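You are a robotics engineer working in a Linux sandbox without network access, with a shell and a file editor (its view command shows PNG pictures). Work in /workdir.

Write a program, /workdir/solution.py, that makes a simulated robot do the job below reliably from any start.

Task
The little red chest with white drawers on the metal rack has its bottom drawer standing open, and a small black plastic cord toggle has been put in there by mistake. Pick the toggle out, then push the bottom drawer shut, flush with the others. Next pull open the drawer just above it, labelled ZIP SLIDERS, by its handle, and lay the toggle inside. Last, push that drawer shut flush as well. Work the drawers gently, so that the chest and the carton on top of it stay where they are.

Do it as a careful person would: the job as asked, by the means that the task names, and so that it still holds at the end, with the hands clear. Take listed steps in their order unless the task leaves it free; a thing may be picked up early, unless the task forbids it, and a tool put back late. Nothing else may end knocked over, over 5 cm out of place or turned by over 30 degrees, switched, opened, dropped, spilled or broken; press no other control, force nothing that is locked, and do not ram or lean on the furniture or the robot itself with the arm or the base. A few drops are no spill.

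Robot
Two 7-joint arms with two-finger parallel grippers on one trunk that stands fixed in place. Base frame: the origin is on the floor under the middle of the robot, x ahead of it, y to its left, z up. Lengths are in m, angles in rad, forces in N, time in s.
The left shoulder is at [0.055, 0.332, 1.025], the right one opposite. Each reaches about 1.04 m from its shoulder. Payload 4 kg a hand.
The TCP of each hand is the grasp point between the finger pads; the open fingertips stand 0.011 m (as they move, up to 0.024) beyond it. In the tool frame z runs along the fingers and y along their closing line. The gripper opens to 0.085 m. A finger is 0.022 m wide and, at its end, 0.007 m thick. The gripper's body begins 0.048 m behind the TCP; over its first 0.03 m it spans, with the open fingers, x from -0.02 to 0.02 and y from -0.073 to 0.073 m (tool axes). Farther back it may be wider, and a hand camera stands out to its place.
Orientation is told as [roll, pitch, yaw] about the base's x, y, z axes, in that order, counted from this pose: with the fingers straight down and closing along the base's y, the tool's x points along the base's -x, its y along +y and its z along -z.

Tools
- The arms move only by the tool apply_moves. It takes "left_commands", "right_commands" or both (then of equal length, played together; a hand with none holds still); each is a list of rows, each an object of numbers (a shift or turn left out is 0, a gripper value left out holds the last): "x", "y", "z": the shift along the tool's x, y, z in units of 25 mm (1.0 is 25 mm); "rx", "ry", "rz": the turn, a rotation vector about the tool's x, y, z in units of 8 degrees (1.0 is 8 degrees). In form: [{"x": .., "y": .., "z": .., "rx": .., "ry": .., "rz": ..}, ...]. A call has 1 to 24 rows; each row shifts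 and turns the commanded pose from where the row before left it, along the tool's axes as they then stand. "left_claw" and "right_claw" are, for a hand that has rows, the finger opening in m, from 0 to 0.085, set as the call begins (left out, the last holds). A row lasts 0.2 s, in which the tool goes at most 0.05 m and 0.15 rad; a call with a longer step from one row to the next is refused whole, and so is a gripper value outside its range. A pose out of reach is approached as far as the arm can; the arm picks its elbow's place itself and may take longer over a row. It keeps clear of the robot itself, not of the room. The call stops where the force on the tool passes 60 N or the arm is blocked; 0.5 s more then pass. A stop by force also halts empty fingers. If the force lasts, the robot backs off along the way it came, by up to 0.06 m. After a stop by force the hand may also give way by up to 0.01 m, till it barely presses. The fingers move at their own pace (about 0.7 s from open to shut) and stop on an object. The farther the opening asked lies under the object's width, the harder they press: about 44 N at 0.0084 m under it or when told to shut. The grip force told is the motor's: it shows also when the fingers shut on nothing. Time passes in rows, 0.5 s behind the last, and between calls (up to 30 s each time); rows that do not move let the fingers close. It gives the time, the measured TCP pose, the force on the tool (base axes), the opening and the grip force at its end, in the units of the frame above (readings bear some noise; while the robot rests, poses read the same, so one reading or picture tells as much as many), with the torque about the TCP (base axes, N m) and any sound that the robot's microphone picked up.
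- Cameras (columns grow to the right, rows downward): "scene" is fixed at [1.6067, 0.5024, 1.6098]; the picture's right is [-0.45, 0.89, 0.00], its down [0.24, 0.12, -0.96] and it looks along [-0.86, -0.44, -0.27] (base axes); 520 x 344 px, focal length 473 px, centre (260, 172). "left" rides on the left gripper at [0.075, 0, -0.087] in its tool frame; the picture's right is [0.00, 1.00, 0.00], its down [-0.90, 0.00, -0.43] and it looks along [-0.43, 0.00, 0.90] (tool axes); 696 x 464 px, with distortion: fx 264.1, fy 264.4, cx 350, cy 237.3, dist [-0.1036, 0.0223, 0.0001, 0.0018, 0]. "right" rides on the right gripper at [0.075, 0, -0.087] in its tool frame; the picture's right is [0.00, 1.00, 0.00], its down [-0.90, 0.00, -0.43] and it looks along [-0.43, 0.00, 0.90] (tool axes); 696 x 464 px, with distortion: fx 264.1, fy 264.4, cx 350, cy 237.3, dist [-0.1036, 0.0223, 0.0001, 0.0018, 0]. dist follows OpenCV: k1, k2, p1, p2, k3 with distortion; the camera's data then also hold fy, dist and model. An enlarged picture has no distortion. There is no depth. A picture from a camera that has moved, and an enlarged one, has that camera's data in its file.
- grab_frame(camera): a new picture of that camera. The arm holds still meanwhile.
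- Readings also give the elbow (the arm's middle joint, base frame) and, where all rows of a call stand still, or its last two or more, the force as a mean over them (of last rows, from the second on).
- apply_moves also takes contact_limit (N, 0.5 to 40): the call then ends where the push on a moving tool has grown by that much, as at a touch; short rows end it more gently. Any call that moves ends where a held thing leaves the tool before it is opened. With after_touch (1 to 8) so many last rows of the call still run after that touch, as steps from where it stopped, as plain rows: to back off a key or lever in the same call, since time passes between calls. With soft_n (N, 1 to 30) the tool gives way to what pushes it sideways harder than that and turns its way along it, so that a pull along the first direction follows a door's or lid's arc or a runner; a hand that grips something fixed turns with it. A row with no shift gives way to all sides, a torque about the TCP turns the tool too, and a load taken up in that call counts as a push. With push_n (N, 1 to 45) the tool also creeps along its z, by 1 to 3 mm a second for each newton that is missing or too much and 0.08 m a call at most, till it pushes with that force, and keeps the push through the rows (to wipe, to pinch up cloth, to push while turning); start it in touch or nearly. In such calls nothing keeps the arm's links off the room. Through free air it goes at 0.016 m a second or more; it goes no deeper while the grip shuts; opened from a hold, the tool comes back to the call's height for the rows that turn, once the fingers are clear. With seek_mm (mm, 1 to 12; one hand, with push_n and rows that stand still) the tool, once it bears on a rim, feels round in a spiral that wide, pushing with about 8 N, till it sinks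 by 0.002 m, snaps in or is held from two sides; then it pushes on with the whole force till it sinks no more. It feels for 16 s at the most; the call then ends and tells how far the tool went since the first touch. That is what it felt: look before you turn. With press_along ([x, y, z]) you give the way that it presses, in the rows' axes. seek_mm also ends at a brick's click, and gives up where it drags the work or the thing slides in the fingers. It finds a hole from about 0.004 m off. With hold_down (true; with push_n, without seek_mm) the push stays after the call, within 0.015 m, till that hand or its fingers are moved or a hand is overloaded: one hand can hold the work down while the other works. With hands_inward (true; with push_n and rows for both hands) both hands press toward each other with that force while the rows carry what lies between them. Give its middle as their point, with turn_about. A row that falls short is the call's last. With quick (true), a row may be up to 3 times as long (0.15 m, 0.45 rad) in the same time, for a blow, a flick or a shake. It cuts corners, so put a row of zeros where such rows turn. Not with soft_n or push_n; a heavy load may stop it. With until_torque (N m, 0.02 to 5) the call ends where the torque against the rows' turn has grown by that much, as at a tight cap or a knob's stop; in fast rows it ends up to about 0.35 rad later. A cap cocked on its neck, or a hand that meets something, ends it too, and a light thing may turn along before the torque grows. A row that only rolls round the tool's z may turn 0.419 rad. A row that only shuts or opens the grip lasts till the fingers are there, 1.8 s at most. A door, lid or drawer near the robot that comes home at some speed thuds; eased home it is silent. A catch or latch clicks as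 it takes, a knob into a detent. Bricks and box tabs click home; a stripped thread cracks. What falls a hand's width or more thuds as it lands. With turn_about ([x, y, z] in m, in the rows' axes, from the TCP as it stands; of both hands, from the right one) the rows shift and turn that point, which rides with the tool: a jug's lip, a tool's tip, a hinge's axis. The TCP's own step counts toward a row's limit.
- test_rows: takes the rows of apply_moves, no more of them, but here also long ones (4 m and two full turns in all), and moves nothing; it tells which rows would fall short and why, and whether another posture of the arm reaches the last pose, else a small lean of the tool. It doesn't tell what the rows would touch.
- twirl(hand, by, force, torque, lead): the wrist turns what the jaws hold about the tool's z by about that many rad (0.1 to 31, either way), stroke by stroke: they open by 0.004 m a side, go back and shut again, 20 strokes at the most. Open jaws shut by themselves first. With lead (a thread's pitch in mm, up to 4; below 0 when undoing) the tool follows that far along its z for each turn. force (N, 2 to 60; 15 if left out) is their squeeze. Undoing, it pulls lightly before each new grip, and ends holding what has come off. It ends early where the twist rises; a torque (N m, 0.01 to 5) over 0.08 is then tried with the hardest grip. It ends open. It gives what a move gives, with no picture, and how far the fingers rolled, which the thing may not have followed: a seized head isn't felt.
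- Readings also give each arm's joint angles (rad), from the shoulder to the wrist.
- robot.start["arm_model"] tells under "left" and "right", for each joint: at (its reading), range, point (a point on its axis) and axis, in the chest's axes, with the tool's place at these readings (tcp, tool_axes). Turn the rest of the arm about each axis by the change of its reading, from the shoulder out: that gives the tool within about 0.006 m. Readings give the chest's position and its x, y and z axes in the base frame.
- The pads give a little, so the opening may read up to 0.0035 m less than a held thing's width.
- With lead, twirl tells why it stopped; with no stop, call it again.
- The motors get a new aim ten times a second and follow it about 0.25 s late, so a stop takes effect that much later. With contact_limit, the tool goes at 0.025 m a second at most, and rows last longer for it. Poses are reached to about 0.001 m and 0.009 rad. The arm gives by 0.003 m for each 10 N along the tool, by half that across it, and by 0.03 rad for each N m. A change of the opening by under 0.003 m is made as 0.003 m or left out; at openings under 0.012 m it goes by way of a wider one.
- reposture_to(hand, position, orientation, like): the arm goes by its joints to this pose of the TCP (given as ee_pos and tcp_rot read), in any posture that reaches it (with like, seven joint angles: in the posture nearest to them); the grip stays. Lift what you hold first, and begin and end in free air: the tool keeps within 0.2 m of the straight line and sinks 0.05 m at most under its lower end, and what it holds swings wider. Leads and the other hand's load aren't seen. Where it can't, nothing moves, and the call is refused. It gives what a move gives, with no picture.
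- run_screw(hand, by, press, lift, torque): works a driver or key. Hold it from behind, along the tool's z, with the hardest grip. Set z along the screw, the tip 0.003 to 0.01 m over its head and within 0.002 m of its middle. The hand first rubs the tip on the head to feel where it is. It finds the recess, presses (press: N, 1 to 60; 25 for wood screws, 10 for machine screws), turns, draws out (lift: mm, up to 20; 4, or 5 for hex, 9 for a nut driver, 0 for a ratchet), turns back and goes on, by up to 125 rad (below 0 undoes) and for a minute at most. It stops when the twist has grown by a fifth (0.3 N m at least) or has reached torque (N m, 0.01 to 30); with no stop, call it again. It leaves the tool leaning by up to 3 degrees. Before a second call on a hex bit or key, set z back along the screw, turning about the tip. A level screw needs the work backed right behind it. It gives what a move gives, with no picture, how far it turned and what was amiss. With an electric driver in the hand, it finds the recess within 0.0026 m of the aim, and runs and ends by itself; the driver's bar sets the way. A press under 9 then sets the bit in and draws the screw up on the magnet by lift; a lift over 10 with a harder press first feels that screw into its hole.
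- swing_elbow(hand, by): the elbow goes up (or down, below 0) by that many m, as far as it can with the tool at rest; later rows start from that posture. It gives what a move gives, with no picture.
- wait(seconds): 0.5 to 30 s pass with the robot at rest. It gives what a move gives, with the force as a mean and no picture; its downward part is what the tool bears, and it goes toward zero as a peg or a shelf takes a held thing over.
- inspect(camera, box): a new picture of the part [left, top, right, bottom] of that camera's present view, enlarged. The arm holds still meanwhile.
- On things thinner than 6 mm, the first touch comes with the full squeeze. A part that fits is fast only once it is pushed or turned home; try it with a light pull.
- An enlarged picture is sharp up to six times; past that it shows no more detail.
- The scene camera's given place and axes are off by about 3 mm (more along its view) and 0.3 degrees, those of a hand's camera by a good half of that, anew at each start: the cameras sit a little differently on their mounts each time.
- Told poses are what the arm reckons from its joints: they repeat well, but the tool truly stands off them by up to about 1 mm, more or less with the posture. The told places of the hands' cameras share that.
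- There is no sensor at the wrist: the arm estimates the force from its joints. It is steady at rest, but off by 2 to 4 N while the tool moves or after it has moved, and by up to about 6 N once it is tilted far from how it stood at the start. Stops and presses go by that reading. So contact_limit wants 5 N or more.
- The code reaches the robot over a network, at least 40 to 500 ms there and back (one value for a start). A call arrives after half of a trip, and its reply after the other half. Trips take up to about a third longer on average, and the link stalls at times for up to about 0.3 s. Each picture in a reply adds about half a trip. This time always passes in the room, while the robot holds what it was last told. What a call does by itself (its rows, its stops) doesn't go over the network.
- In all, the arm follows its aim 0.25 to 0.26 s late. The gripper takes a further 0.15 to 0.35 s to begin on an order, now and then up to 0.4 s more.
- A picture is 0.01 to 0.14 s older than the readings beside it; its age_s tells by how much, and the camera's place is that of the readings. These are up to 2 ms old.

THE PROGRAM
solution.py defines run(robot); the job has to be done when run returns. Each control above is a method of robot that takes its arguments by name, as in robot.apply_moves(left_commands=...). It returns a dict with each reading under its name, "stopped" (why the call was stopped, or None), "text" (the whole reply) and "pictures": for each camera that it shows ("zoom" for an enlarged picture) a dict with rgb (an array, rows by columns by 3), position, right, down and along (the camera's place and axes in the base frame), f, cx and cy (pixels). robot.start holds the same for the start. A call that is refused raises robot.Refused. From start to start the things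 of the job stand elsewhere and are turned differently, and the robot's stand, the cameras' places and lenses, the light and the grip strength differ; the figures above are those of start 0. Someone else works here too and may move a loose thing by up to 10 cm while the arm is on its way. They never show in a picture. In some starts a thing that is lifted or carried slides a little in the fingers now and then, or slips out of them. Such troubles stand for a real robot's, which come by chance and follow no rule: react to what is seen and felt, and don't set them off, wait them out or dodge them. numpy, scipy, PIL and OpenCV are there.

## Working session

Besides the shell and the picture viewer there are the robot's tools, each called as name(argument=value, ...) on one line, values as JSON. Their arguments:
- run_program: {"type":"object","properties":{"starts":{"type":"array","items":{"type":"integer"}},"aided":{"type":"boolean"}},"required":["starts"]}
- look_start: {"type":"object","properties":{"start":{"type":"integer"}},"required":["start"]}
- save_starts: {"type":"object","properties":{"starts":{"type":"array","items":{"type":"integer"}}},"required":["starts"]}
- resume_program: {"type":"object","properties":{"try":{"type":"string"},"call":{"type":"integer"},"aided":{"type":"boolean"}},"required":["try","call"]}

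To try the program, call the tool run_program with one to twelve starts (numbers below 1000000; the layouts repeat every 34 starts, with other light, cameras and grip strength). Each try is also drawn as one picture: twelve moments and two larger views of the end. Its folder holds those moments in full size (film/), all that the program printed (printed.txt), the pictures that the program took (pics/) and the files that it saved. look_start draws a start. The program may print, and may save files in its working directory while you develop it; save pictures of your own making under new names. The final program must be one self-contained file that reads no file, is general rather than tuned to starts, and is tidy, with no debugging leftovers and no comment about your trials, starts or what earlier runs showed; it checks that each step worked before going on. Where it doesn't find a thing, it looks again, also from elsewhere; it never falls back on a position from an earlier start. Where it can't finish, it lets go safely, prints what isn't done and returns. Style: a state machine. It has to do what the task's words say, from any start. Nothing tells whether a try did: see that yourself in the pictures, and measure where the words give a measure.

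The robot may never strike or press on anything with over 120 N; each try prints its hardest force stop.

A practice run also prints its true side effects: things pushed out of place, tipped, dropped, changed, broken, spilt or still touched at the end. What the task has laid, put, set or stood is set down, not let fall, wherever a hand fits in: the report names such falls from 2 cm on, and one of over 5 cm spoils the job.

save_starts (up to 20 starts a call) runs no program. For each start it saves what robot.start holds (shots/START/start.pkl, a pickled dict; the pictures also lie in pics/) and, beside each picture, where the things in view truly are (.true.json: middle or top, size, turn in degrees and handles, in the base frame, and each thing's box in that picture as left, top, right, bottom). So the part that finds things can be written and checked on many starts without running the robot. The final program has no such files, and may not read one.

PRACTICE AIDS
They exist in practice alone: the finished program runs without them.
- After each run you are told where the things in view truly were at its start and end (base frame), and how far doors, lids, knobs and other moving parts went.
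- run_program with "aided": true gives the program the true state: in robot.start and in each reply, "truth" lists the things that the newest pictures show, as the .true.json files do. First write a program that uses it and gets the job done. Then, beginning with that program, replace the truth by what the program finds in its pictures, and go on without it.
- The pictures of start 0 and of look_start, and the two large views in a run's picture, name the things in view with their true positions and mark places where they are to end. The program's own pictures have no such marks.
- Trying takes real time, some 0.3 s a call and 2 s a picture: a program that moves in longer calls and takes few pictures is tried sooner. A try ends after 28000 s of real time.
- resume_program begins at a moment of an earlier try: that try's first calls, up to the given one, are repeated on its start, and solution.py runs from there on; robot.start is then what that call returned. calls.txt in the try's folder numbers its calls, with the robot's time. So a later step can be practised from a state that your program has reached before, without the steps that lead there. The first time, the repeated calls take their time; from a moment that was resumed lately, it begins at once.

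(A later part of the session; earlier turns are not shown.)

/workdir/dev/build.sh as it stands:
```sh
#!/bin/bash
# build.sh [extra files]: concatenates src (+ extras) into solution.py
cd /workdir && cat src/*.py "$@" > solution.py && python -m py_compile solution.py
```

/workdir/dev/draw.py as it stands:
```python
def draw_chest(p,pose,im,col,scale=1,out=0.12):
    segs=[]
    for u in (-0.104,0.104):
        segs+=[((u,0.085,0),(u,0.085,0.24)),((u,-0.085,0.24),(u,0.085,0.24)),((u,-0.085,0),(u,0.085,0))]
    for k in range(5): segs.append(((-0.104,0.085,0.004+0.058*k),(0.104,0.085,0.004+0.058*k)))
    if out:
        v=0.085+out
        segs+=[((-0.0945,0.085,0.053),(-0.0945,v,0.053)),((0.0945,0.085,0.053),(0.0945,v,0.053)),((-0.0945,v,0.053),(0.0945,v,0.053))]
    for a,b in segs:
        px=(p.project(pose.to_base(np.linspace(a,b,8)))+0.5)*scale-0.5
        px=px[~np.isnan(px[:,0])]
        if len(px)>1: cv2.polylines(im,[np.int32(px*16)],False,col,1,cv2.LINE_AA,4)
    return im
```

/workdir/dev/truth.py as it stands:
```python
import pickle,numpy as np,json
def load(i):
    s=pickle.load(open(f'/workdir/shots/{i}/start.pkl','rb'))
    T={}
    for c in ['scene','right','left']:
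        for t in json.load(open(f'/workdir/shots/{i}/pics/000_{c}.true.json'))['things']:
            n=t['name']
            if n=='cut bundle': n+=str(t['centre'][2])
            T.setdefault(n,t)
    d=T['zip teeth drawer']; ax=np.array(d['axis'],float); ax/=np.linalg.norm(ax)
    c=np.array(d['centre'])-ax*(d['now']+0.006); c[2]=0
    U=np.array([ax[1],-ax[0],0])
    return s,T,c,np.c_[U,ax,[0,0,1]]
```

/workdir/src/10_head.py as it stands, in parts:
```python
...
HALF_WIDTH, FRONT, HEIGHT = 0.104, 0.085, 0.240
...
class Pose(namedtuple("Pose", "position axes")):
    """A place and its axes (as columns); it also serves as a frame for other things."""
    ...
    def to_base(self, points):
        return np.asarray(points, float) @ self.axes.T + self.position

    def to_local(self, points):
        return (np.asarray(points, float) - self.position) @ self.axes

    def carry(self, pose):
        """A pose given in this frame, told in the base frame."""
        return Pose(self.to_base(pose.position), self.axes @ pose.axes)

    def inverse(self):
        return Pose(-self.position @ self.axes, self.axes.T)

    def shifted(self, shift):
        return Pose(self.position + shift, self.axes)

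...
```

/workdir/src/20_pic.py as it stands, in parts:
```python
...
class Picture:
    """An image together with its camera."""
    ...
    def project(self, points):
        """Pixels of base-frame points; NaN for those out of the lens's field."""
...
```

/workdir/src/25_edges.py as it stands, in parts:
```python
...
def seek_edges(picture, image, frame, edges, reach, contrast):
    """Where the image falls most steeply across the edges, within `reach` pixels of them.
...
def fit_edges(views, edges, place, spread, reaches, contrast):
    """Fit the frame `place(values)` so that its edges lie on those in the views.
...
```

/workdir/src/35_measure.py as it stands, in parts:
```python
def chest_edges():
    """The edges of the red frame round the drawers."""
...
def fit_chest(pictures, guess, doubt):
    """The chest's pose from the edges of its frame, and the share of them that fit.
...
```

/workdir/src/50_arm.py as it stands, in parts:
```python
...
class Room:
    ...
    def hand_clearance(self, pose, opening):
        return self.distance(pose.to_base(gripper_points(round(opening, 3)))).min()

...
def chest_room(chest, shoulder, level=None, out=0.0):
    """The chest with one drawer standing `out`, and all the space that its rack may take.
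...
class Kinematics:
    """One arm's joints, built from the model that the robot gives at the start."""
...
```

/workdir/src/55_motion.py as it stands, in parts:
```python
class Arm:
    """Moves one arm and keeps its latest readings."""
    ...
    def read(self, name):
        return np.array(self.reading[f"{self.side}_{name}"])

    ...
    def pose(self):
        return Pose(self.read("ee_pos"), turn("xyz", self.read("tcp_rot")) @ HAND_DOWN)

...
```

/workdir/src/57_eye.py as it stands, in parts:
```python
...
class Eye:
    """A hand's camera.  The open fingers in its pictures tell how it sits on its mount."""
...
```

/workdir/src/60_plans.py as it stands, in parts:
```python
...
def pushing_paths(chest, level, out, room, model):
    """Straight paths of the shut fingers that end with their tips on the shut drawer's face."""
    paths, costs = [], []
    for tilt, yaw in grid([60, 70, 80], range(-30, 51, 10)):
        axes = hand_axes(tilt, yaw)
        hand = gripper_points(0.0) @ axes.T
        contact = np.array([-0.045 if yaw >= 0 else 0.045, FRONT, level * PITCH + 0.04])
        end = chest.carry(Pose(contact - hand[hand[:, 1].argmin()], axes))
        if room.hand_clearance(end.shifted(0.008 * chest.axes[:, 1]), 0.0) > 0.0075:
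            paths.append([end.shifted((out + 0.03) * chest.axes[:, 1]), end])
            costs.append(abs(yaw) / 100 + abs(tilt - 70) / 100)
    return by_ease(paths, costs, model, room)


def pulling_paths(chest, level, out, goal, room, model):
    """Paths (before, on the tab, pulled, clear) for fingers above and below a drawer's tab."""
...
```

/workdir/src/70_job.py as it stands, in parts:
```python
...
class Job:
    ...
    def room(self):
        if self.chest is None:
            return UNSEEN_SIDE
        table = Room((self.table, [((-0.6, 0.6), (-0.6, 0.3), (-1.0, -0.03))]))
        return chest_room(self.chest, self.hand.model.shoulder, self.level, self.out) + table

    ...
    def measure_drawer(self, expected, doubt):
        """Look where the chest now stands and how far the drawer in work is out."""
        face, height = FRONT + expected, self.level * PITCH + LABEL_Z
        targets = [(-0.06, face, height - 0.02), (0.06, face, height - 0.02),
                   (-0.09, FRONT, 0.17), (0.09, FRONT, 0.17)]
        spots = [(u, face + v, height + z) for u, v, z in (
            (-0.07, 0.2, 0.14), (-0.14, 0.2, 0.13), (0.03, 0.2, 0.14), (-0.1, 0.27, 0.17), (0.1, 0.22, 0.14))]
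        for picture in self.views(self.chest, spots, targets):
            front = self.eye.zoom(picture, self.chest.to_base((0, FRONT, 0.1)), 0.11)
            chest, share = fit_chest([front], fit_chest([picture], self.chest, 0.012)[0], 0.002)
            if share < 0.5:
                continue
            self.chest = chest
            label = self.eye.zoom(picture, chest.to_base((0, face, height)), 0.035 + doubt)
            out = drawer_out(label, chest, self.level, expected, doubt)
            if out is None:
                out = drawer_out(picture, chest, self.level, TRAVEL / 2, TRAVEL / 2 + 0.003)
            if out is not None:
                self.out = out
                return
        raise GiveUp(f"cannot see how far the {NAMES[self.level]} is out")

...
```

```bash
cd /workdir; cat src/25_edges.py src/30_chest.py src/35_measure.py src/40_toggle.py src/45_table.py src/57_eye.py
```

```text
def edge_samples(start, end, outward, count):
    """Rows of (point, direction along the edge, direction off the surface) for one edge."""
    points = np.linspace(start, end, count)
    along = unit(np.subtract(end, start))
    return np.stack(np.broadcast_arrays(points, along, np.asarray(outward, float)), 1)


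def seek_edges(picture, image, frame, edges, reach, contrast):
    """Where the image falls most steeply across the edges, within `reach` pixels of them.

    Gives the pixels that were found (NaN for none) and the edges' normals in the picture.
    """
    points, along, outward = edges[:, 0], edges[:, 1], edges[:, 2]
    pixels, ahead, beyond = (picture.project(frame.to_base(points + 0.001 * step))
                             for step in (0, along, outward))
    tangent = (ahead - pixels) / np.linalg.norm(ahead - pixels, axis=1, keepdims=True)
    normal = tangent[:, ::-1] * [1, -1]
    normal *= np.sign(((beyond - pixels) * normal).sum(axis=1, keepdims=True))
    offsets = np.arange(-reach - 1, reach + 1.01, 0.25)
    line = pixels[:, None] + offsets[:, None] * normal[:, None]
    profile = np.mean([sample(image, line + k * tangent[:, None]) for k in (-1, 0, 1)], axis=0)
    fall = np.nan_to_num(profile[:, :-8] - profile[:, 8:])
    offsets = offsets[4:-4]
    peak = fall.argmax(axis=1)
    height = fall.max(axis=1)
    weight = np.clip(fall - 0.6 * height[:, None], 0, None) * (abs(offsets - offsets[peak, None]) < 2)
    middle = (weight * offsets).sum(axis=1) / (weight.sum(axis=1) + 1e-9)
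    middle[(height < contrast) | (peak == 0) | (peak == len(offsets) - 1)] = np.nan
    return pixels + middle[:, None] * normal, normal


def fit_edges(views, edges, place, spread, reaches, contrast):
    """Fit the frame `place(values)` so that its edges lie on those in the views.

    Views are (picture, image) pairs; `spread` tells how far each value may be from 0.
    Gives the values and the share of the edges in view that then fit.
    """
    values = np.zeros(len(spread))
    for reach in reaches:
        found = [seek_edges(*view, place(values), edges, reach, contrast) for view in views]

        def misses(trial):
            points = place(trial).to_base(edges[:, 0])
            return np.concatenate([((picture.project(points) - pixels) * normal).sum(axis=1)
                                   for (picture, _), (pixels, normal) in zip(views, found)])

        values = least_squares(lambda trial: np.append(np.nan_to_num(misses(trial)), trial / spread),
                               values, x_scale=spread, loss="cauchy", f_scale=reach / 4).x
    points = place(values).to_base(edges[:, 0])
    in_view = sum(np.isfinite(picture.read(image, points)).sum() for picture, image in views)
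    fitting = np.nan_to_num(abs(misses(values)), nan=np.inf) < reaches[-1] / 2.5
    return values, fitting.sum() / max(in_view, len(edges) / 2)


# ---------------------------------------------------------------- finding the chest

def chest_patches():
    """Spots on the chest, as (points, outward normal, weight of red, weight of white)."""
    across = np.linspace(-0.075, 0.075, 4)
    heights = np.linspace(0.03, 0.21, 4)
    depths = np.linspace(-0.06, 0.06, 3)
    post = HALF_WIDTH - RAIL / 2
    return [
        (grid([-post, post], [FRONT], heights), (0, 1, 0), 1.0, 0.0),
        (grid(across, [FRONT], RAIL / 2 + PITCH * np.arange(1, 5)), (0, 1, 0), 1.0, 0.0),
        (grid([-0.08, -0.055, 0.055, 0.08], [FRONT], 0.031 + PITCH * np.arange(1, 4)),
         (0, 1, 0), -1.0, 1.0),
        (grid([HALF_WIDTH], depths, heights[1:]), (1, 0, 0), 0.3, 0.0),
        (grid([-HALF_WIDTH], depths, heights[1:]), (-1, 0, 0), 0.3, 0.0),
        (grid(across, FRONT + np.array([0.03, 0.06, 0.09]), [RIM_Z - 0.01]), (0, 0, 1), -1.0, 0.7),
        (grid([-0.125, 0.125], [FRONT + 0.04], heights[:1]), (0, 0, 1), -0.5, 0.0),
        (grid(across, [0.0, 0.05], [HEIGHT + 0.05]), (0, 0, 1), -1.0, 0.0),
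    ]


def chest_likeness(picture, red, white, places):
    """How much each of the places (rows of x, y, yaw) looks like the chest."""
    cos, sin = np.cos(places[:, 2:]), np.sin(places[:, 2:])

    def turned(u, v, z):
        return np.stack(np.broadcast_arrays(cos * u - sin * v, sin * u + cos * v, z), -1)

    foot = np.column_stack([places[:, :2], np.full(len(places), SHELF_HEIGHT)])[:, None]
    score = np.zeros(len(places))
    for points, normal, red_weight, white_weight in chest_patches():
        spots = foot + turned(*points.T)
        sight = picture.camera.position - spots.mean(axis=1)
        facing = (turned(*normal)[:, 0] * sight).sum(axis=1) / np.linalg.norm(sight, axis=1)
        values = np.nan_to_num(picture.read(red_weight * red + white_weight * white, spots))
        score += np.clip(8 * facing - 0.5, 0, 1) * values.mean(axis=1)
    return score


def search_chest(picture, places, step):
    """The likeliest pose of the chest among or near the given places, and its score."""
    red = np.clip((picture.redness() - 0.2) / 0.4, 0, 1)
    value = picture.rgb.max(axis=2)
    grey = np.clip(2.0 - 5.0 * (value - picture.rgb.min(axis=2)) / (value + 10), 0, 1)
    white = grey * np.clip(value / np.percentile(value, 90), 0, 1) ** 2
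    distance = np.linalg.norm([*places[:, :2].mean(axis=0), SHELF_HEIGHT] - picture.camera.position)
    while True:
        blur = max(0.4, 0.25 * step * picture.focal[0] / distance)
        maps = [cv2.GaussianBlur(image, (0, 0), blur) for image in (red, white)]
        scores = np.concatenate([chest_likeness(picture, *maps, part)
                                 for part in np.array_split(places, len(places) // 5000 + 1)])
        order = np.argsort(-scores)
        if step < 0.002:
            x, y, yaw = places[order[0]]
            return Pose.level(x, y, SHELF_HEIGHT, yaw), scores[order[0]]
        kept = places[order[:400 if step > 0.008 else 60]]
        step /= 2
        nudges = step * grid([-1, 0, 1], [-1, 0, 1], [-8, 0, 8])
        places = np.unique(np.round(kept[:, None] + nudges, 5).reshape(-1, 3), axis=0)


def places_within_reach(picture, shoulder):
    """Places where something red shows and a chest would face the shoulder."""
    span = np.arange(-1.0, 1.0, 0.02)
    places = grid(shoulder[0] + span, shoulder[1] + span, np.arange(-np.pi, np.pi, 0.16))
    away = shoulder[:2] - places[:, :2]
    ahead = away[:, 1] * np.cos(places[:, 2]) - away[:, 0] * np.sin(places[:, 2])
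    distance = np.linalg.norm(away, axis=1)
    places = places[(ahead > FRONT) & (distance > 0.22) & (distance < 1.0)]
    middles = np.column_stack([places[:, :2], np.full(len(places), SHELF_HEIGHT + HEIGHT / 2)])
    return places[picture.read(cv2.dilate(picture.redness(), np.ones((41, 41))), middles) > 0.4]


def chest_edges():
    """The edges of the red frame round the drawers."""
    inner = HALF_WIDTH - RAIL
    edges = []
    for base in PITCH * np.arange(4):
        for side in (-1, 1):
            edges += [
                edge_samples((side * inner, FRONT, base + 0.016), (side * inner, FRONT, base + 0.048),
                             (-side, 0, 0), 8),
                edge_samples((side * 0.035, FRONT, base + PITCH), (side * 0.088, FRONT, base + PITCH),
                             -UP, 7),
                edge_samples((side * 0.035, FRONT, base + RAIL + 0.0005),
                             (side * 0.088, FRONT, base + RAIL + 0.0005), UP, 7)]
    return np.vstack(edges)


def fit_chest(pictures, guess, doubt):
    """The chest's pose from the edges of its frame, and the share of them that fit.

    `doubt` is how far off the guess may be.
    """
    edges = chest_edges()
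    views = []
    for picture in pictures:
        red, green, blue = cv2.split(picture.rgb)
        excess = cv2.GaussianBlur(np.maximum(red - np.maximum(green, blue), 0), (0, 0), 0.6)
        views.append((picture, excess / max(np.percentile(excess, 99), 30)))
    scale = max(picture.focal[0] / np.linalg.norm(picture.camera.position - guess.position)
                for picture in pictures)

    def place(values):
        return guess.carry(Pose.level(*values))

    reaches = np.maximum(scale * doubt * np.array([1, 0.6, 0.3, 0.15]), 2.5).round()
    values, share = fit_edges(views, edges, place, doubt * np.array([2, 2, 1, 20]), reaches, 0.12)
    return place(values), share


def lettering(picture, image, chest, level, out, rows):
    """A square-on view of a drawer's label, were the drawer that far out; rows are heights."""
    points = grid([FRONT + out], level * PITCH + LABEL_Z + rows, np.linspace(-0.03, 0.03, 120))
    return picture.read(image, chest.to_base(points[:, [2, 0, 1]])).reshape(len(rows), -1)


def drawer_out(picture, chest, level, expected, doubt):
    """How far a drawer stands out, by where its label's lettering shows; or None."""
    darkness = picture.darkness()
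    rows = np.arange(-0.009, 0.0091, 0.00025)

    def likeness(out):
        label = lettering(picture, darkness, chest, level, out, rows)
        margin = np.maximum(label[rows > 0.0065].mean(axis=0), label[rows < -0.0065].mean(axis=0))
        ink = (label[abs(rows) < 0.004].mean(axis=0) - margin).reshape(4, -1)
        return np.nan_to_num(np.minimum(ink.mean(axis=1), 2 * ink.std(axis=1)).min())

    out = max(np.arange(max(expected - doubt, -0.003), expected + doubt, 0.0007), key=likeness)
    if likeness(out) < 0.08:
        return None
    for _ in range(2):
        rise = np.gradient(lettering(picture, picture.rgb.max(axis=2), chest, level, out, rows).mean(axis=1))
        lines = []
        for side in (-1, 1):
            slope = side * rise * (abs(rows - side * 0.005) < 0.003)
            weight = np.maximum(slope - 0.5 * slope.max(), 0) * (abs(rows - rows[slope.argmax()]) < 0.001)
            lines.append((weight * rows).sum() / (weight.sum() + 1e-9))
        sight = chest.to_local(picture.camera.position) - (0, FRONT + out, level * PITCH + LABEL_Z)
        out -= np.mean(lines) * sight[1] / sight[2]
    return out if np.isfinite(out) else None


# ---------------------------------------------------------------- finding the toggle

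def toggle_edges(toggle, picture):
    """The outline that a lying toggle shows to a camera, in the toggle's frame."""
    angles = np.radians(np.arange(0, 360, 15))
    skin = np.vstack([np.column_stack([np.full(len(angles), x), r * np.cos(angles), r * np.sin(angles)])
                      for x, r in TOGGLE_PROFILE])
    local = picture.camera.to_local(toggle.to_base(skin))
    hull = cv2.convexHull(np.float32(1000 * local[:, :2] / local[:, 2:]), returnPoints=False)[:, 0]
    corners = skin[np.append(hull, hull[0])]
    lengths = np.append(0, np.linalg.norm(np.diff(corners, axis=0), axis=1).cumsum())
    steps = np.linspace(0, lengths[-1], 60, endpoint=False)
    points = np.column_stack([np.interp(steps, lengths, column) for column in corners.T])
    return np.stack([points, unit(np.roll(points, -1, 0) - np.roll(points, 1, 0)), unit(points)], 1)


def dark_spots(picture, ground, us, vs):
    """Places of small dark things on a level ground, within the given ranges, the darkest first."""
    us, vs = (np.arange(low, high, 0.001) for low, high in (us, vs))
    darkness = picture.darkness()
    size = int(0.035 * picture.focal[0] / np.linalg.norm(
        ground.to_base([us.mean(), vs.mean(), 0]) - picture.camera.position)) | 1
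    spots = darkness - cv2.morphologyEx(darkness, cv2.MORPH_OPEN, np.ones((size, size)))
    places = ground.to_base(grid(us, vs, [TOGGLE_RADIUS])).reshape(len(us), len(vs), 3)
    score = cv2.GaussianBlur(np.nan_to_num(picture.read(spots, places)), (0, 0), 3.5)
    peaks = (score == cv2.dilate(score, np.ones((21, 21)))) & (score > 0.4)
    return places[peaks][np.argsort(-score[peaks])]


def fit_toggle(picture, place):
    """The toggle's frame (x along its axis) near a place, or None if it isn't there."""
    darkness = picture.darkness()
    shifts = grid(*[np.arange(-0.006, 0.0061, 0.001)] * 2, [0])
    best, guess = -np.inf, None
    for yaw in np.radians(np.arange(0, 360, 10)):
        frame = Pose.level(*place, yaw)
        rim = toggle_edges(frame, picture)[:, 0]
        inner, outer = (picture.read(darkness, frame.to_base(share * rim) + shifts[:, None])
                        for share in (0.85, 1.15))
        score = np.nan_to_num(inner - outer).clip(max=1.0).mean(axis=1)
        if score.max() > best:
            best, guess = score.max(), frame.shifted(shifts[score.argmax()])

    def placed(values):
        return guess.carry(Pose.level(values[0], values[1], 0.0, values[2]))

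    scale = picture.focal[0] / np.linalg.norm(place - picture.camera.position)
    reaches = np.maximum(scale * np.array([0.002, 0.0012, 0.0012]), 2).round()
    values, share = fit_edges([(picture, darkness)], toggle_edges(guess, picture), placed,
                              np.array([0.004, 0.004, 0.3]), reaches, 0.08)
    return placed(values) if best > 0.3 and share > 0.6 else None


# ---------------------------------------------------------------- finding the table

def shows_wood(picture, places):
    """Which of the places show as pale, bare wood."""
    red, green, blue = cv2.split(cv2.GaussianBlur(picture.rgb, (0, 0), 1.5) + 1)
    level = picture.read(green, places)
    bright = 0.65 * np.nanpercentile(level, 90)
    yellow = (green - blue) / red
    usual = np.median(picture.read(yellow, places)[level > bright])
    even = np.hypot(*np.gradient(np.log(green))) < 0.03
    wood = even & (green > bright) & (green > 0.65 * red) & ((yellow > 0.5 * usual) | (green > 240))
    return picture.read(wood, places) > 0.5


def free_table_spot(pictures, shoulder):
    """A place on the table, well inside its edges and near the shoulder; or None."""
    cell = 0.005
    span = np.arange(-1.2, 1.2, cell)
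    places = grid(shoulder[0] + span, shoulder[1] + span, [TABLE_HEIGHT]).reshape(len(span), -1, 3)
    reach = np.linalg.norm(places[..., :2] - shoulder[:2], axis=2)
    wood = np.any([shows_wood(picture, places) for picture in pictures], axis=0) & (reach < 1.15)
    inside = cell * distance_transform_edt(wood)
    _, patches = cv2.connectedComponents(np.uint8(inside > 0.08))
    cost = reach + 4 * np.maximum(0.135 - inside, 0)
    cost[patches != patches.flat[inside.argmax()]] = np.inf
    if inside.max() < 0.135 or cost.min() > 0.87:
        return None
    return places.reshape(-1, 3)[cost.argmin()]


def finger_edges(opening):
    """The edges of the pads that the hand's camera sees against the room, in the tool frame."""
    tip, half = fingertip(opening), PAD_HALF_WIDTH
    edges = []
    for side in (-1, 1):
        y = side * opening / 2
        edges += [
            edge_samples((-0.008, y, tip), (0.008, y, tip), (0, 0, 1), 10),
            edge_samples((-half, y, tip - 0.004), (-half, y, tip - 0.033), (-1, 0, 0), 14),
            edge_samples((half, y + side * 0.002, tip), (half, y + side * 0.006, tip), (0, 0, 1), 5)]
    return np.vstack(edges)


class Eye:
    """A hand's camera.  The open fingers in its pictures tell how it sits on its mount."""

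    def __init__(self, arm):
        self.arm = arm
        self.shift = np.zeros(3)
        self.finger_images = []
        self.learn(Picture(arm.robot.start["pictures"][arm.side]))

    def learn(self, picture):
        if self.arm.opening < OPEN - 0.0006:
            return
        self.finger_images.append(picture.rgb.mean(axis=2))
        on_hand = copy.copy(picture)
        on_hand.camera = self.arm.pose.inverse().carry(picture.camera)
        view = (on_hand, -np.log(np.mean(self.finger_images, axis=0) + 20))
        values, share = fit_edges([view], finger_edges(self.arm.opening), BASE.shifted,
                                  np.full(3, 0.002), [10, 5, 3, 2], 0.12)
        self.share = share
        if share > 0.6:
            self.shift = -values

    def corrected(self, picture):
        picture.camera = picture.camera.shifted(self.arm.pose.axes @ self.shift)
        return picture

    def look(self):
        picture = Picture(self.arm.robot.grab_frame(camera=self.arm.side)["pictures"][self.arm.side])
        self.learn(picture)
        return self.corrected(picture)

    def zoom(self, picture, point, radius):
        """An enlarged picture about a point of the present one; that one itself if out of view."""
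        box = picture.box_around(point, radius)
        if box is None:
            return picture
        reply = self.arm.robot.inspect(camera=self.arm.side, box=box)
        return self.corrected(Picture(reply["pictures"]["zoom"]))
```

```bash
cd /workdir; cat dev/env.py dev/mont.py; ls dev runs runs/009_start0 runs/009_start0/pics; cat runs/009_start0/printed.txt; cat runs/009_start0/calls.txt | cut -c1-150
```

```text
import sys,time,os,glob; sys.path.insert(0,'/workdir/dev')
from truth import *
for f in sorted(glob.glob('/workdir/src/*.py')): exec(compile(open(f).read(),f,'exec'))
exec(open('/workdir/dev/draw.py').read())
np.set_printoptions(precision=3,suppress=True,linewidth=200)
import sys,pickle,numpy as np,cv2
def pics(f):
    return {n:list(r['pictures'].values())[0] for n,r in pickle.load(open(f,'rb'))}
def mont(ims,cols,size=(696,464),out='/tmp/a.png'):
    L=[]
    for n,im in ims:
        im=cv2.resize(im,size,interpolation=cv2.INTER_AREA if im.shape[1]>size[0] else cv2.INTER_CUBIC).copy(); cv2.putText(im,str(n),(5,16),0,0.55,(0,255,255),2); L.append(im)
    while len(L)%cols: L.append(L[0]*0)
    cv2.imwrite(out,np.vstack([np.hstack(L[i:i+cols]) for i in range(0,len(L),cols)])[...,::-1])
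dev:
base.py
build.sh
debug.py
draw.py
env.py
ex1.py
ex2.py
ex3.py
exlib.py
kin.py
mont.py
ortho.py
t_scene.py
truth.py

runs:
003_start0
004_start0
005_start9
006_start9
008_start4
009_start0

runs/009_start0:
calls.txt
film
film.png
pics
printed.txt
solution.py

runs/009_start0/pics:
000_left.json
000_left.png
000_right.json
000_right.png
000_scene.json
000_scene.png
016_right.json
016_right.png
017_zoom.json
017_zoom.png
019_right.json
019_right.png
021_zoom.json
021_zoom.png
022_zoom.json
022_zoom.png
026_right.json
026_right.png
027_zoom.json
027_zoom.png
028_zoom.json
028_zoom.png
043_right.json
043_right.png
045_zoom.json
045_zoom.png
072_right.json
072_right.png
073_zoom.json
073_zoom.png
075_zoom.json
075_zoom.png
076_zoom.json
076_zoom.png
084_right.json
084_right.png
085_zoom.json
085_zoom.png
086_zoom.json
086_zoom.png
find_table #0 t=0
make_room #0 t=0
find_chest #3 t=8
  search 3.33 err [-0.5, 1.5, 0.0] yaw -0.09
  chest share 0.74 err [0.5, -1.1, -0.9] yaw 0.16
look_at_chest #12 t=29
  chest share 0.61 err [1.3, -2.5, -1.4] yaw 0.86
  out 120.2 true 0.12 
find_toggle #16 t=34
  toggle none at [88.0, 64.2, 6.0] true [-30.1, 146.0, 7.4]
  toggle [-29.6, 146.7] 135 err [0.6, 0.7, -1.4] 0 tilt 0
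take_toggle #21 t=42
  grasp tilt 10 az 35 lean 0 camz -0.2 open 0.032 firm 1 gap 7.9 [ 0.2  0.4  0.4  0.9 -0.   1.7  2.3] eye [0.0, -0.8, 3.3]
  toggle [-28.5, 145.3] 136 err [1.6, -0.7, -1.4] 0 tilt 0
  shut to 12.1
lay_toggle #38 t=84
    stop#43 stopped in row 15 (right hand): the force on the tool changed by as much as was asked; the [0.1, 1.1, 0.2]
  touch 5.3 table z 0.7500
find_toggle #46 t=107
  toggle none at [-130.0, 199.0, 6.0] true [2.4, 1.9, 7.7]
  toggle none at [164.0, 199.0, 6.0] true [2.4, 1.9, 7.7]
  toggle [1.9, 2.0] 55 err [-0.5, 0.2, -1.7] 0 tilt 0
shut_drawer #56 t=121
  shut to 0.0
  chest share 0.57 err [1.1, -2.2, -2.2] yaw 0.98
  out 120.3 true 0.12 
Stopped: the arm finds no way to push the bottom drawer. Not done: shut the bottom drawer; open the ZIP SLIDERS drawer; lay the toggle in it; shut the ZIP SLIDERS drawer.
cpu 6
1 2.7 s reposture_to
2 5.4 s reposture_to
3 8.0 s reposture_to
4 10.8 s reposture_to
5 13.8 s reposture_to
6 16.6 s reposture_to
7 19.4 s reposture_to
8 22.1 s reposture_to
9 25.0 s reposture_to
10 29.3 s reposture_to
11 29.8 s grab_frame
12 31.2 s inspect
13 34.1 s apply_moves
14 34.7 s grab_frame
15 35.4 s inspect
16 36.3 s inspect
17 39.0 s apply_moves
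18 41.8 s apply_moves
19 42.3 s grab_frame
20 43.2 s inspect
21 44.1 s inspect
22 46.7 s apply_moves
23 49.5 s reposture_to
24 52.3 s reposture_to
25 55.1 s reposture_to
26 57.9 s reposture_to
27 60.6 s reposture_to
28 63.4 s reposture_to
29 66.2 s reposture_to
30 68.9 s reposture_to
31 70.8 s apply_moves
32 71.5 s grab_frame
33 72.2 s inspect
34 75.9 s apply_moves
35 78.1 s apply_moves
36 80.3 s apply_moves
37 82.2 s apply_moves
38 84.2 s apply_moves
39 87.5 s reposture_to
40 90.3 s reposture_to
41 92.5 s reposture_to
42 96.2 s apply_moves
43 100.2 s apply_moves
44 102.2 s apply_moves
45 104.2 s apply_moves
46 107.2 s apply_moves
47 109.5 s apply_moves
48 112.0 s reposture_to
49 114.3 s reposture_to
50 116.7 s reposture_to
51 119.1 s reposture_to
52 121.4 s reposture_to
53 122.0 s grab_frame
54 122.9 s inspect
55 123.9 s inspect
56 124.7 s inspect
57 127.5 s apply_moves
58 130.3 s reposture_to
59 133.0 s reposture_to
60 135.2 s reposture_to
61 137.5 s reposture_to
62 138.0 s grab_frame
63 138.8 s inspect
64 139.5 s inspect
```

```bash
cd /workdir; cat dev/draw.py dev/truth.py; python -c "
import cv2,numpy as np
d='runs/009_start0/pics/'
ims=[cv2.resize(cv2.imread(d+n+'.png'),(696,464)) for n in ['017_zoom','019_right','021_zoom','022_zoom']]
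cv2.imwrite('/tmp/a.png',np.vstack([np.hstack(ims[:2]),np.hstack(ims[2:])]))
print(cv2.imread(d+'021_zoom.png').shape)
"; cat runs/009_start0/pics/021_zoom.json; cat runs/009_start0/pics/019_right.json
```

```text
def draw_chest(p,pose,im,col,scale=1,out=0.12):
    segs=[]
    for u in (-0.104,0.104):
        segs+=[((u,0.085,0),(u,0.085,0.24)),((u,-0.085,0.24),(u,0.085,0.24)),((u,-0.085,0),(u,0.085,0))]
    for k in range(5): segs.append(((-0.104,0.085,0.004+0.058*k),(0.104,0.085,0.004+0.058*k)))
    if out:
        v=0.085+out
        segs+=[((-0.0945,0.085,0.053),(-0.0945,v,0.053)),((0.0945,0.085,0.053),(0.0945,v,0.053)),((-0.0945,v,0.053),(0.0945,v,0.053))]
    for a,b in segs:
        px=(p.project(pose.to_base(np.linspace(a,b,8)))+0.5)*scale-0.5
        px=px[~np.isnan(px[:,0])]
        if len(px)>1: cv2.polylines(im,[np.int32(px*16)],False,col,1,cv2.LINE_AA,4)
    return im
import pickle,numpy as np,json
def load(i):
    s=pickle.load(open(f'/workdir/shots/{i}/start.pkl','rb'))
    T={}
    for c in ['scene','right','left']:
        for t in json.load(open(f'/workdir/shots/{i}/pics/000_{c}.true.json'))['things']:
            n=t['name']
            if n=='cut bundle': n+=str(t['centre'][2])
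            T.setdefault(n,t)
    d=T['zip teeth drawer']; ax=np.array(d['axis'],float); ax/=np.linalg.norm(ax)
    c=np.array(d['centre'])-ax*(d['now']+0.006); c[2]=0
    U=np.array([ax[1],-ax[0],0])
    return s,T,c,np.c_[U,ax,[0,0,1]]
(460, 696, 3)
{"position": [0.5428, -0.1277, 1.2586], "right": [-1.0, 0.0, -0.0023], "down": [0.0019, 0.5821, -0.8131], "along": [0.0014, -0.8131, -0.5821], "f": 620.7, "cx": 512.4, "cy": 493.5, "age_s": 0.031}{"position": [0.5428, -0.1277, 1.2586], "right": [-1.0, 0.0, -0.0023], "down": [0.002, 0.5821, -0.8131], "along": [0.0013, -0.8131, -0.582], "f": 264.1, "cx": 350.0, "cy": 237.3, "fy": 264.4, "dist": [-0.1036, 0.0223, 0.0001, 0.0018, 0], "model": "radial", "age_s": 0.028}
```

View /tmp/a.png

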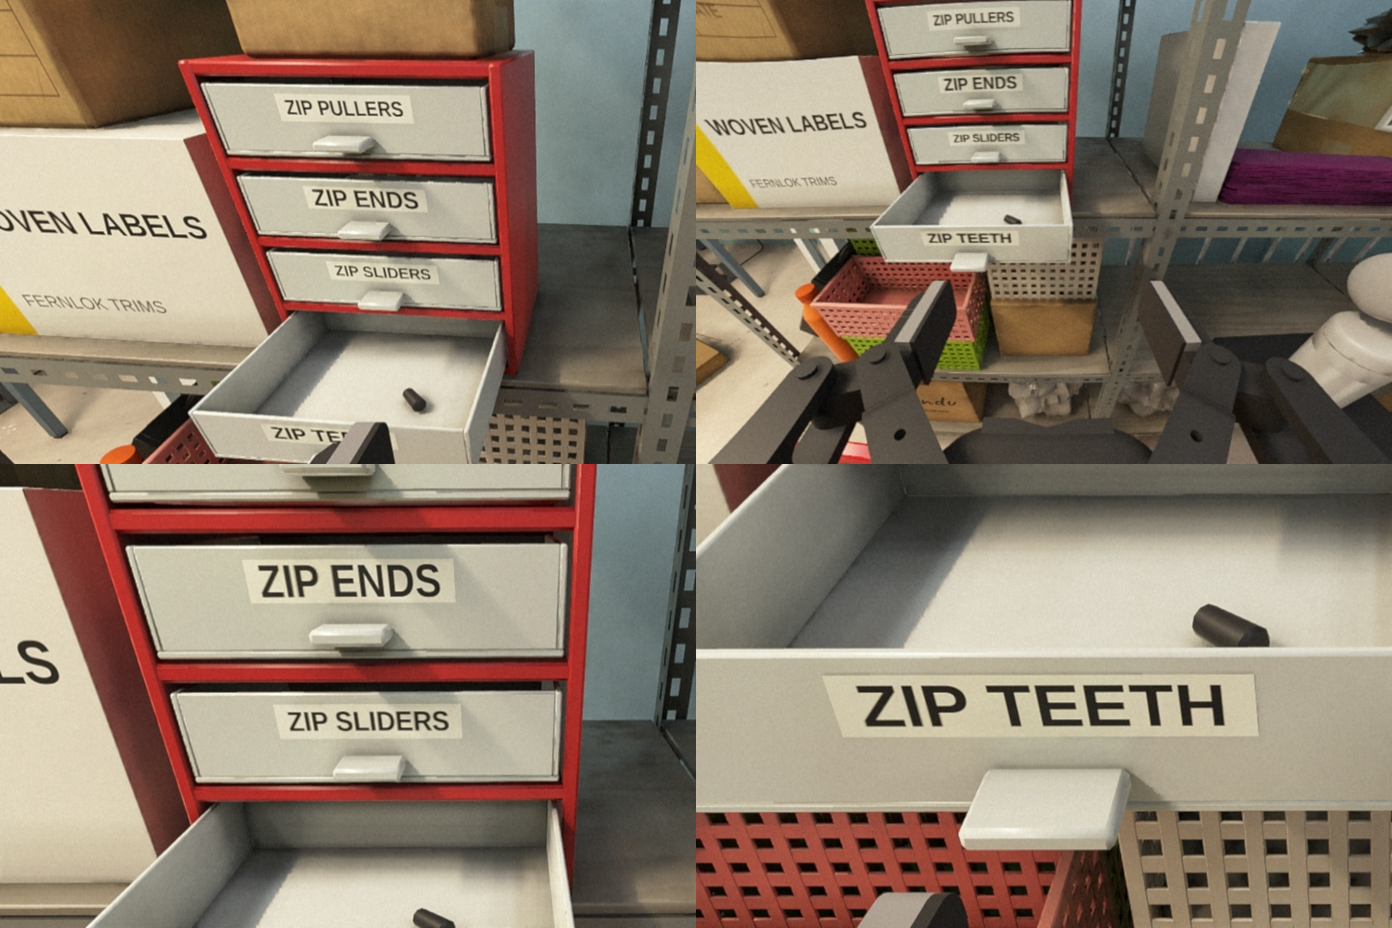

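```bash
cd /workdir; cat > dev/runpic.py <<'E'
import json,cv2,numpy as np
def runpic(run,name,shift=None):
    d=json.load(open(f'/workdir/runs/{run}/pics/{name}.json')); d['rgb']=cv2.imread(f'/workdir/runs/{run}/pics/{name}.png')[...,::-1].copy()
    return Picture(d)
def true_chest(i):
    s,T,c,A=load(i%34); c=c.copy(); c[2]=1.08
    return Pose(c,A)
def show_edges(p,pose,edges,image,reach=4,scale=2,contrast=0.12):
    im=cv2.resize(p.rgb.astype(np.uint8),None,fx=scale,fy=scale,interpolation=cv2.INTER_CUBIC)
    px=p.project(pose.to_base(edges[:,0])); f,n=seek_edges(p,image,pose,edges,reach,contrast)
    for a,b in zip(px,f):
        if np.isfinite(a[0]): cv2.circle(im,tuple(np.int32(((a+.5)*scale-.5)*16)),16,(0,255,0),-1,cv2.LINE_AA,4)
        if np.isfinite(b[0]): cv2.circle(im,tuple(np.int32(((b+.5)*scale-.5)*16)),16,(0,255,255),-1,cv2.LINE_AA,4)
    return im
def excess(p):
    r,g,b=cv2.split(p.rgb); e=cv2.GaussianBlur(np.maximum(r-np.maximum(g,b),0),(0,0),0.6); return e/max(np.percentile(e,99),30)
E
cat >> dev/env.py <<'E'
exec(open('/workdir/dev/runpic.py').read())
E
cat > /tmp/t.py <<'E'
exec(open('/workdir/dev/env.py').read())
t=true_chest(0)
p=runpic('009_start0','021_zoom')
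c,sh=fit_chest([p],t,0.004); print(1000*t.to_local(c.position),np.degrees(c.yaw),sh)
im=show_edges(p,c,chest_edges(),excess(p))
cv2.imwrite('/tmp/a.png',im[...,::-1])
E
python /tmp/t.py
```

```text
[ 1.031  1.122 -1.72 ] 0.8565508387308344 0.6133333333333333
```

View /tmp/a.png

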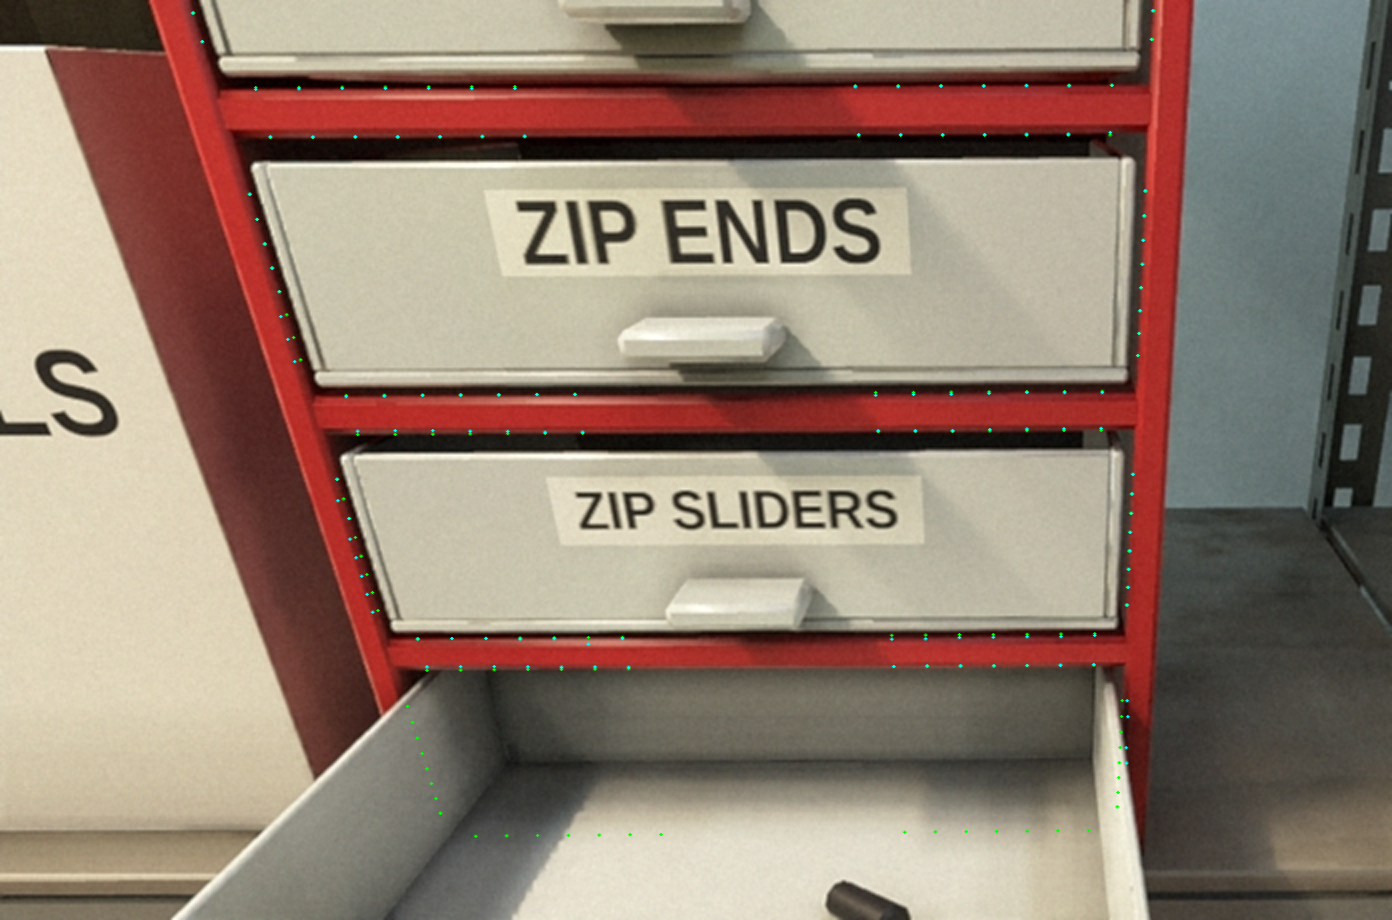

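```bash
cd /workdir; cat > /tmp/t.py <<'E'
exec(open('/workdir/dev/env.py').read())
import types
R=[]
for i in sorted(int(d) for d in os.listdir('/workdir/shots')):
    s=pickle.load(open(f'/workdir/shots/{i}/start.pkl','rb'))
    for side in ('left','right'):
        e=Eye(Arm(types.SimpleNamespace(start=s),side)); R.append([*(1000*e.shift),e.share,s['pictures'][side]['f']])
R=np.array(R); ok=R[:,3]>0.6
print(len(R),ok.sum()); print(R[ok].mean(0),R[ok].std(0)); print(np.corrcoef(R[ok].T)); print(R[:20])
E
python /tmp/t.py
```

```text
108 86
[ -0.482  -0.301   0.394   0.777 264.1  ] [1.691 1.346 1.822 0.057 0.   ]
[[ 1.    -0.175 -0.342 -0.35   0.   ]
 [-0.175  1.     0.121  0.269  0.   ]
 [-0.342  0.121  1.    -0.048  0.   ]
 [-0.35   0.269 -0.048  1.    -0.   ]
 [ 0.     0.     0.    -0.     1.   ]]
[[ -1.646   0.668   3.571   0.828 264.1  ]
 [  0.      0.      0.      0.569 264.1  ]
 [ -0.738   3.183   1.612   0.776 264.1  ]
 [  0.      0.      0.      0.534 264.1  ]
 [  2.953  -2.175  -2.054   0.828 264.1  ]
 [ -1.692  -1.259  -0.558   0.741 264.1  ]
 [ -1.867   2.617   2.501   0.776 264.1  ]
 [  1.545  -3.209   2.335   0.603 264.1  ]
 [  0.591   0.719   2.029   0.69  264.1  ]
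 [  0.      0.      0.      0.534 264.1  ]
 [  0.      0.      0.      0.483 264.1  ]
 [ -1.406  -1.123   1.37    0.776 264.1  ]
 [  2.461   0.669  -2.622   0.793 264.1  ]
 [  0.023  -0.096  -1.197   0.776 264.1  ]
 [  1.04   -2.012   1.097   0.724 264.1  ]
 [ -0.092   0.96   -1.833   0.828 264.1  ]
 [ -0.95    0.812   0.417   0.828 264.1  ]
 [  3.975   0.69   -0.846   0.793 264.1  ]
 [ -3.116   0.101   0.196   0.793 264.1  ]
 [  0.      0.      0.      0.5   264.1  ]]
```

```bash
cd /workdir; cat > /tmp/t.py <<'E'
exec(open('/workdir/dev/env.py').read())
t=true_chest(0); print(t)
def camfit(p,t,edges,image):
    # camera error in camera frame that explains picture with true chest
    def place(v):
        d=Pose(v[:3],Rotation.from_rotvec(v[3:]).as_matrix())
        return p.camera.carry(d.inverse().carry(p.camera.inverse().carry(t)))
    v,sh=fit_edges([(p,image)],edges,place,np.array([.01]*3+[.03]*3),[10,6,4,3,3],0.12)
    return 1000*v[:3],np.degrees(v[3:]),sh
for n in ['016_right','017_zoom','019_right','021_zoom','084_right','085_zoom','026_right']:
    p=runpic('009_start0',n)
    c,sh=fit_chest([p],t,0.004); print(n,t.to_local(p.camera.position),'fit',1000*t.to_local(c.position),'%.2f %.2f'%(np.degrees(c.yaw-t.yaw),sh),camfit(p,t,chest_edges(),excess(p)))
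E
python /tmp/t.py
```

```text
Pose(position=array([ 0.613, -0.53 ,  1.08 ]), axes=array([[ 1.,  0.,  0.],
       [-0.,  1.,  0.],
       [ 0.,  0.,  1.]]))
016_right [-0.163  0.401  0.26 ] fit [-0.596  2.434 -1.044] -0.04 0.85 (array([ 1.7  , -2.459,  2.752]), array([-0.015, -0.372,  0.013]), np.float64(0.8806818181818182))
017_zoom [-0.163  0.401  0.259] fit [-0.348  2.524 -0.91 ] 0.16 0.76 (array([-0.892, -2.428,  1.569]), array([-0.053,  0.044,  0.099]), np.float64(0.8068181818181818))
019_right [-0.07   0.402  0.179] fit [ 1.135  1.698 -1.608] 0.69 0.77 (array([-1.797, -0.409,  1.427]), array([0.341, 0.2  , 0.362]), np.float64(0.8072289156626506))
021_zoom [-0.07   0.402  0.179] fit [ 1.031  1.122 -1.72 ] 0.86 0.61 (array([-3.061, -2.582, -0.798]), array([-0.164,  0.404,  0.349]), np.float64(0.6666666666666666))
084_right [-0.075  0.402  0.177] fit [ 0.66   2.16  -0.978] 0.41 0.80 (array([-0.625, -1.948,  1.388]), array([0.003, 0.03 , 0.207]), np.float64(0.8148148148148148))
085_zoom [-0.075  0.402  0.177] fit [ 1.139  1.033 -1.414] 1.01 0.57 (array([-1.71 , -3.096, -0.383]), array([-0.29 ,  0.148,  0.296]), np.float64(0.6266666666666667))
026_right [-0.021  0.202  0.212] fit [1.022 2.405 3.474] 0.21 0.50 (array([-0.624, -3.472,  1.859]), array([-0.682,  0.213,  0.366]), np.float64(0.4772727272727273))
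```

```bash
cd /workdir; python -c "
import cv2,numpy as np
d='runs/009_start0/pics/'
ims=[cv2.resize(cv2.imread(d+n+'.png'),(696,464)) for n in ['026_right','043_right','016_right','072_right']]
cv2.imwrite('/tmp/a.png',np.vstack([np.hstack(ims[:2]),np.hstack(ims[2:])]))
"
```

```text
(no output)
```

View /tmp/a.png

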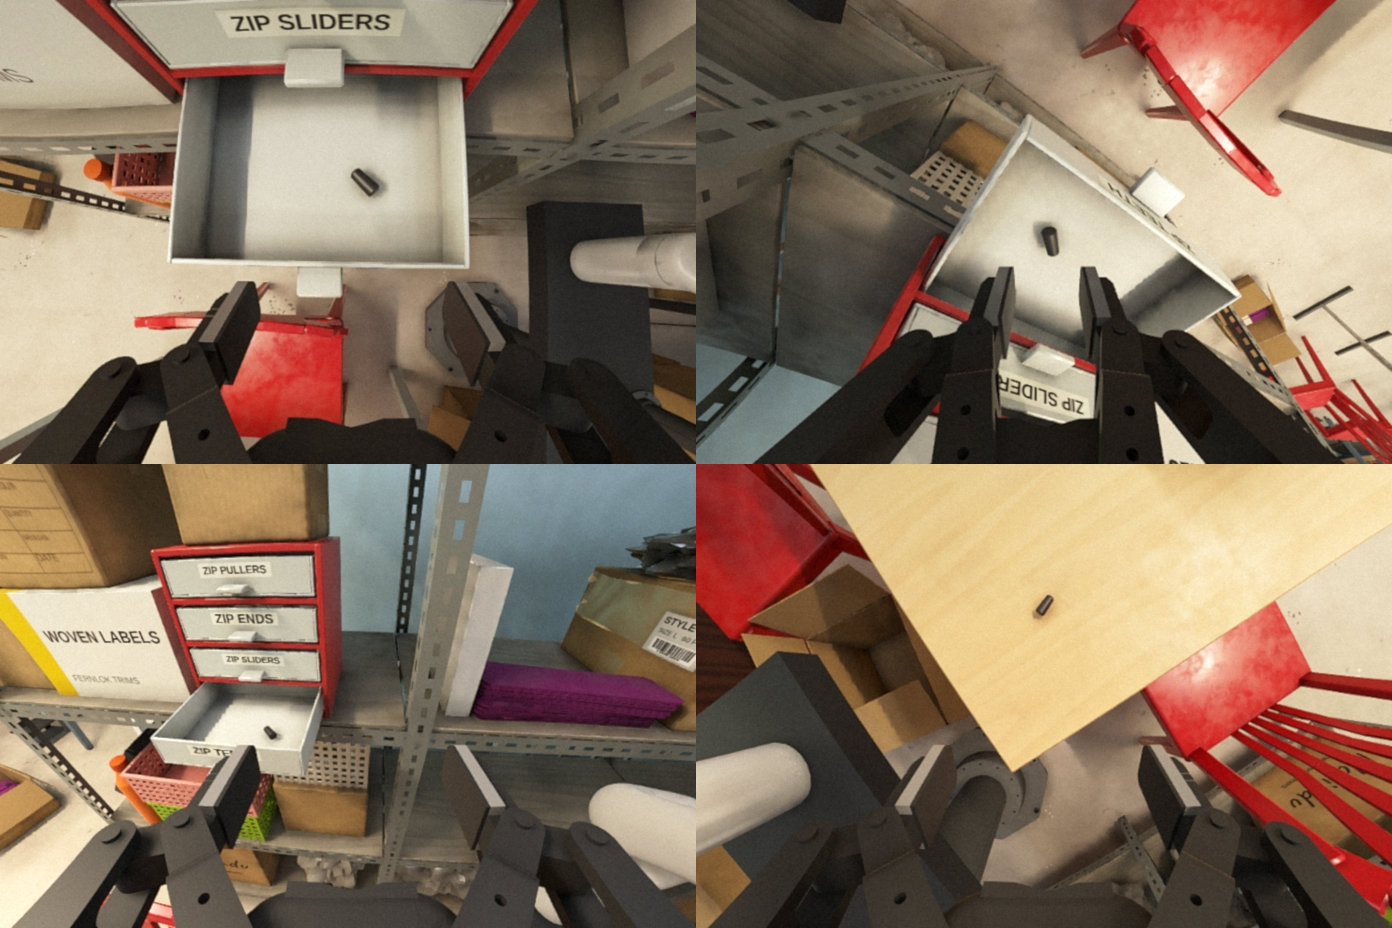

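```bash
cd /workdir; python - <<'E'
import re
p='src/60_plans.py'; s=open(p).read()
s=s.replace("""if room.hand_clearance(end.shifted(0.008 * chest.axes[:, 1]), 0.0) > 0.0075:""","""if room.hand_clearance(end.shifted(0.008 * chest.axes[:, 1]), 0.0) > 0.0055:""")
open(p,'w').write(s)
p='src/70_job.py'; s=open(p).read()
s=s.replace("self.chest.to_base((0, FRONT, 0.1)), 0.11)","self.chest.to_base((0, FRONT, 0.12)), 0.14)")
open(p,'w').write(s)
E
cat > /tmp/t.py <<'E'
exec(open('/workdir/dev/env.py').read())
for i in (0,5,8):
    s,T,c,A=load(i); t=true_chest(i); m=Kinematics(s,'right')
    for level in (0,1):
        P=pushing_paths(t,level,0.12,chest_room(t,m.shoulder,level,0.0),m)
        print(i,level,len(P),[ (t.axes.T@p[1].axes[:,2]).round(2) for p in P[:3]])
    P=pulling_paths(t,1,0.0,0.118,chest_room(t,m.shoulder,1,0.0),m)
    print(i,'pull',len(P),[ (t.axes.T@p[1].axes[:,2]).round(2) for p in P[:3]])
E
python /tmp/t.py; dev/build.sh dev/debug.py
```

```text
0 0 16 [array([ 0.  , -0.94, -0.34]), array([ 0.16, -0.93, -0.34]), array([ 0.  , -0.98, -0.17])]
0 1 16 [array([ 0.16, -0.93, -0.34]), array([ 0.  , -0.98, -0.17]), array([ 0.32, -0.88, -0.34])]
0 pull 0 []
5 0 11 [array([-0.16, -0.93, -0.34]), array([-0.15, -0.85, -0.5 ]), array([-0.17, -0.97, -0.17])]
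5 1 15 [array([-0.  , -0.87, -0.5 ]), array([-0.16, -0.93, -0.34]), array([-0.32, -0.88, -0.34])]
5 pull 0 []
8 0 15 [array([ 0.16, -0.93, -0.34]), array([ 0.32, -0.88, -0.34]), array([ 0.17, -0.97, -0.17])]
8 1 13 [array([ 0.32, -0.88, -0.34]), array([ 0.3 , -0.81, -0.5 ]), array([ 0.47, -0.81, -0.34])]
8 pull 0 []
```

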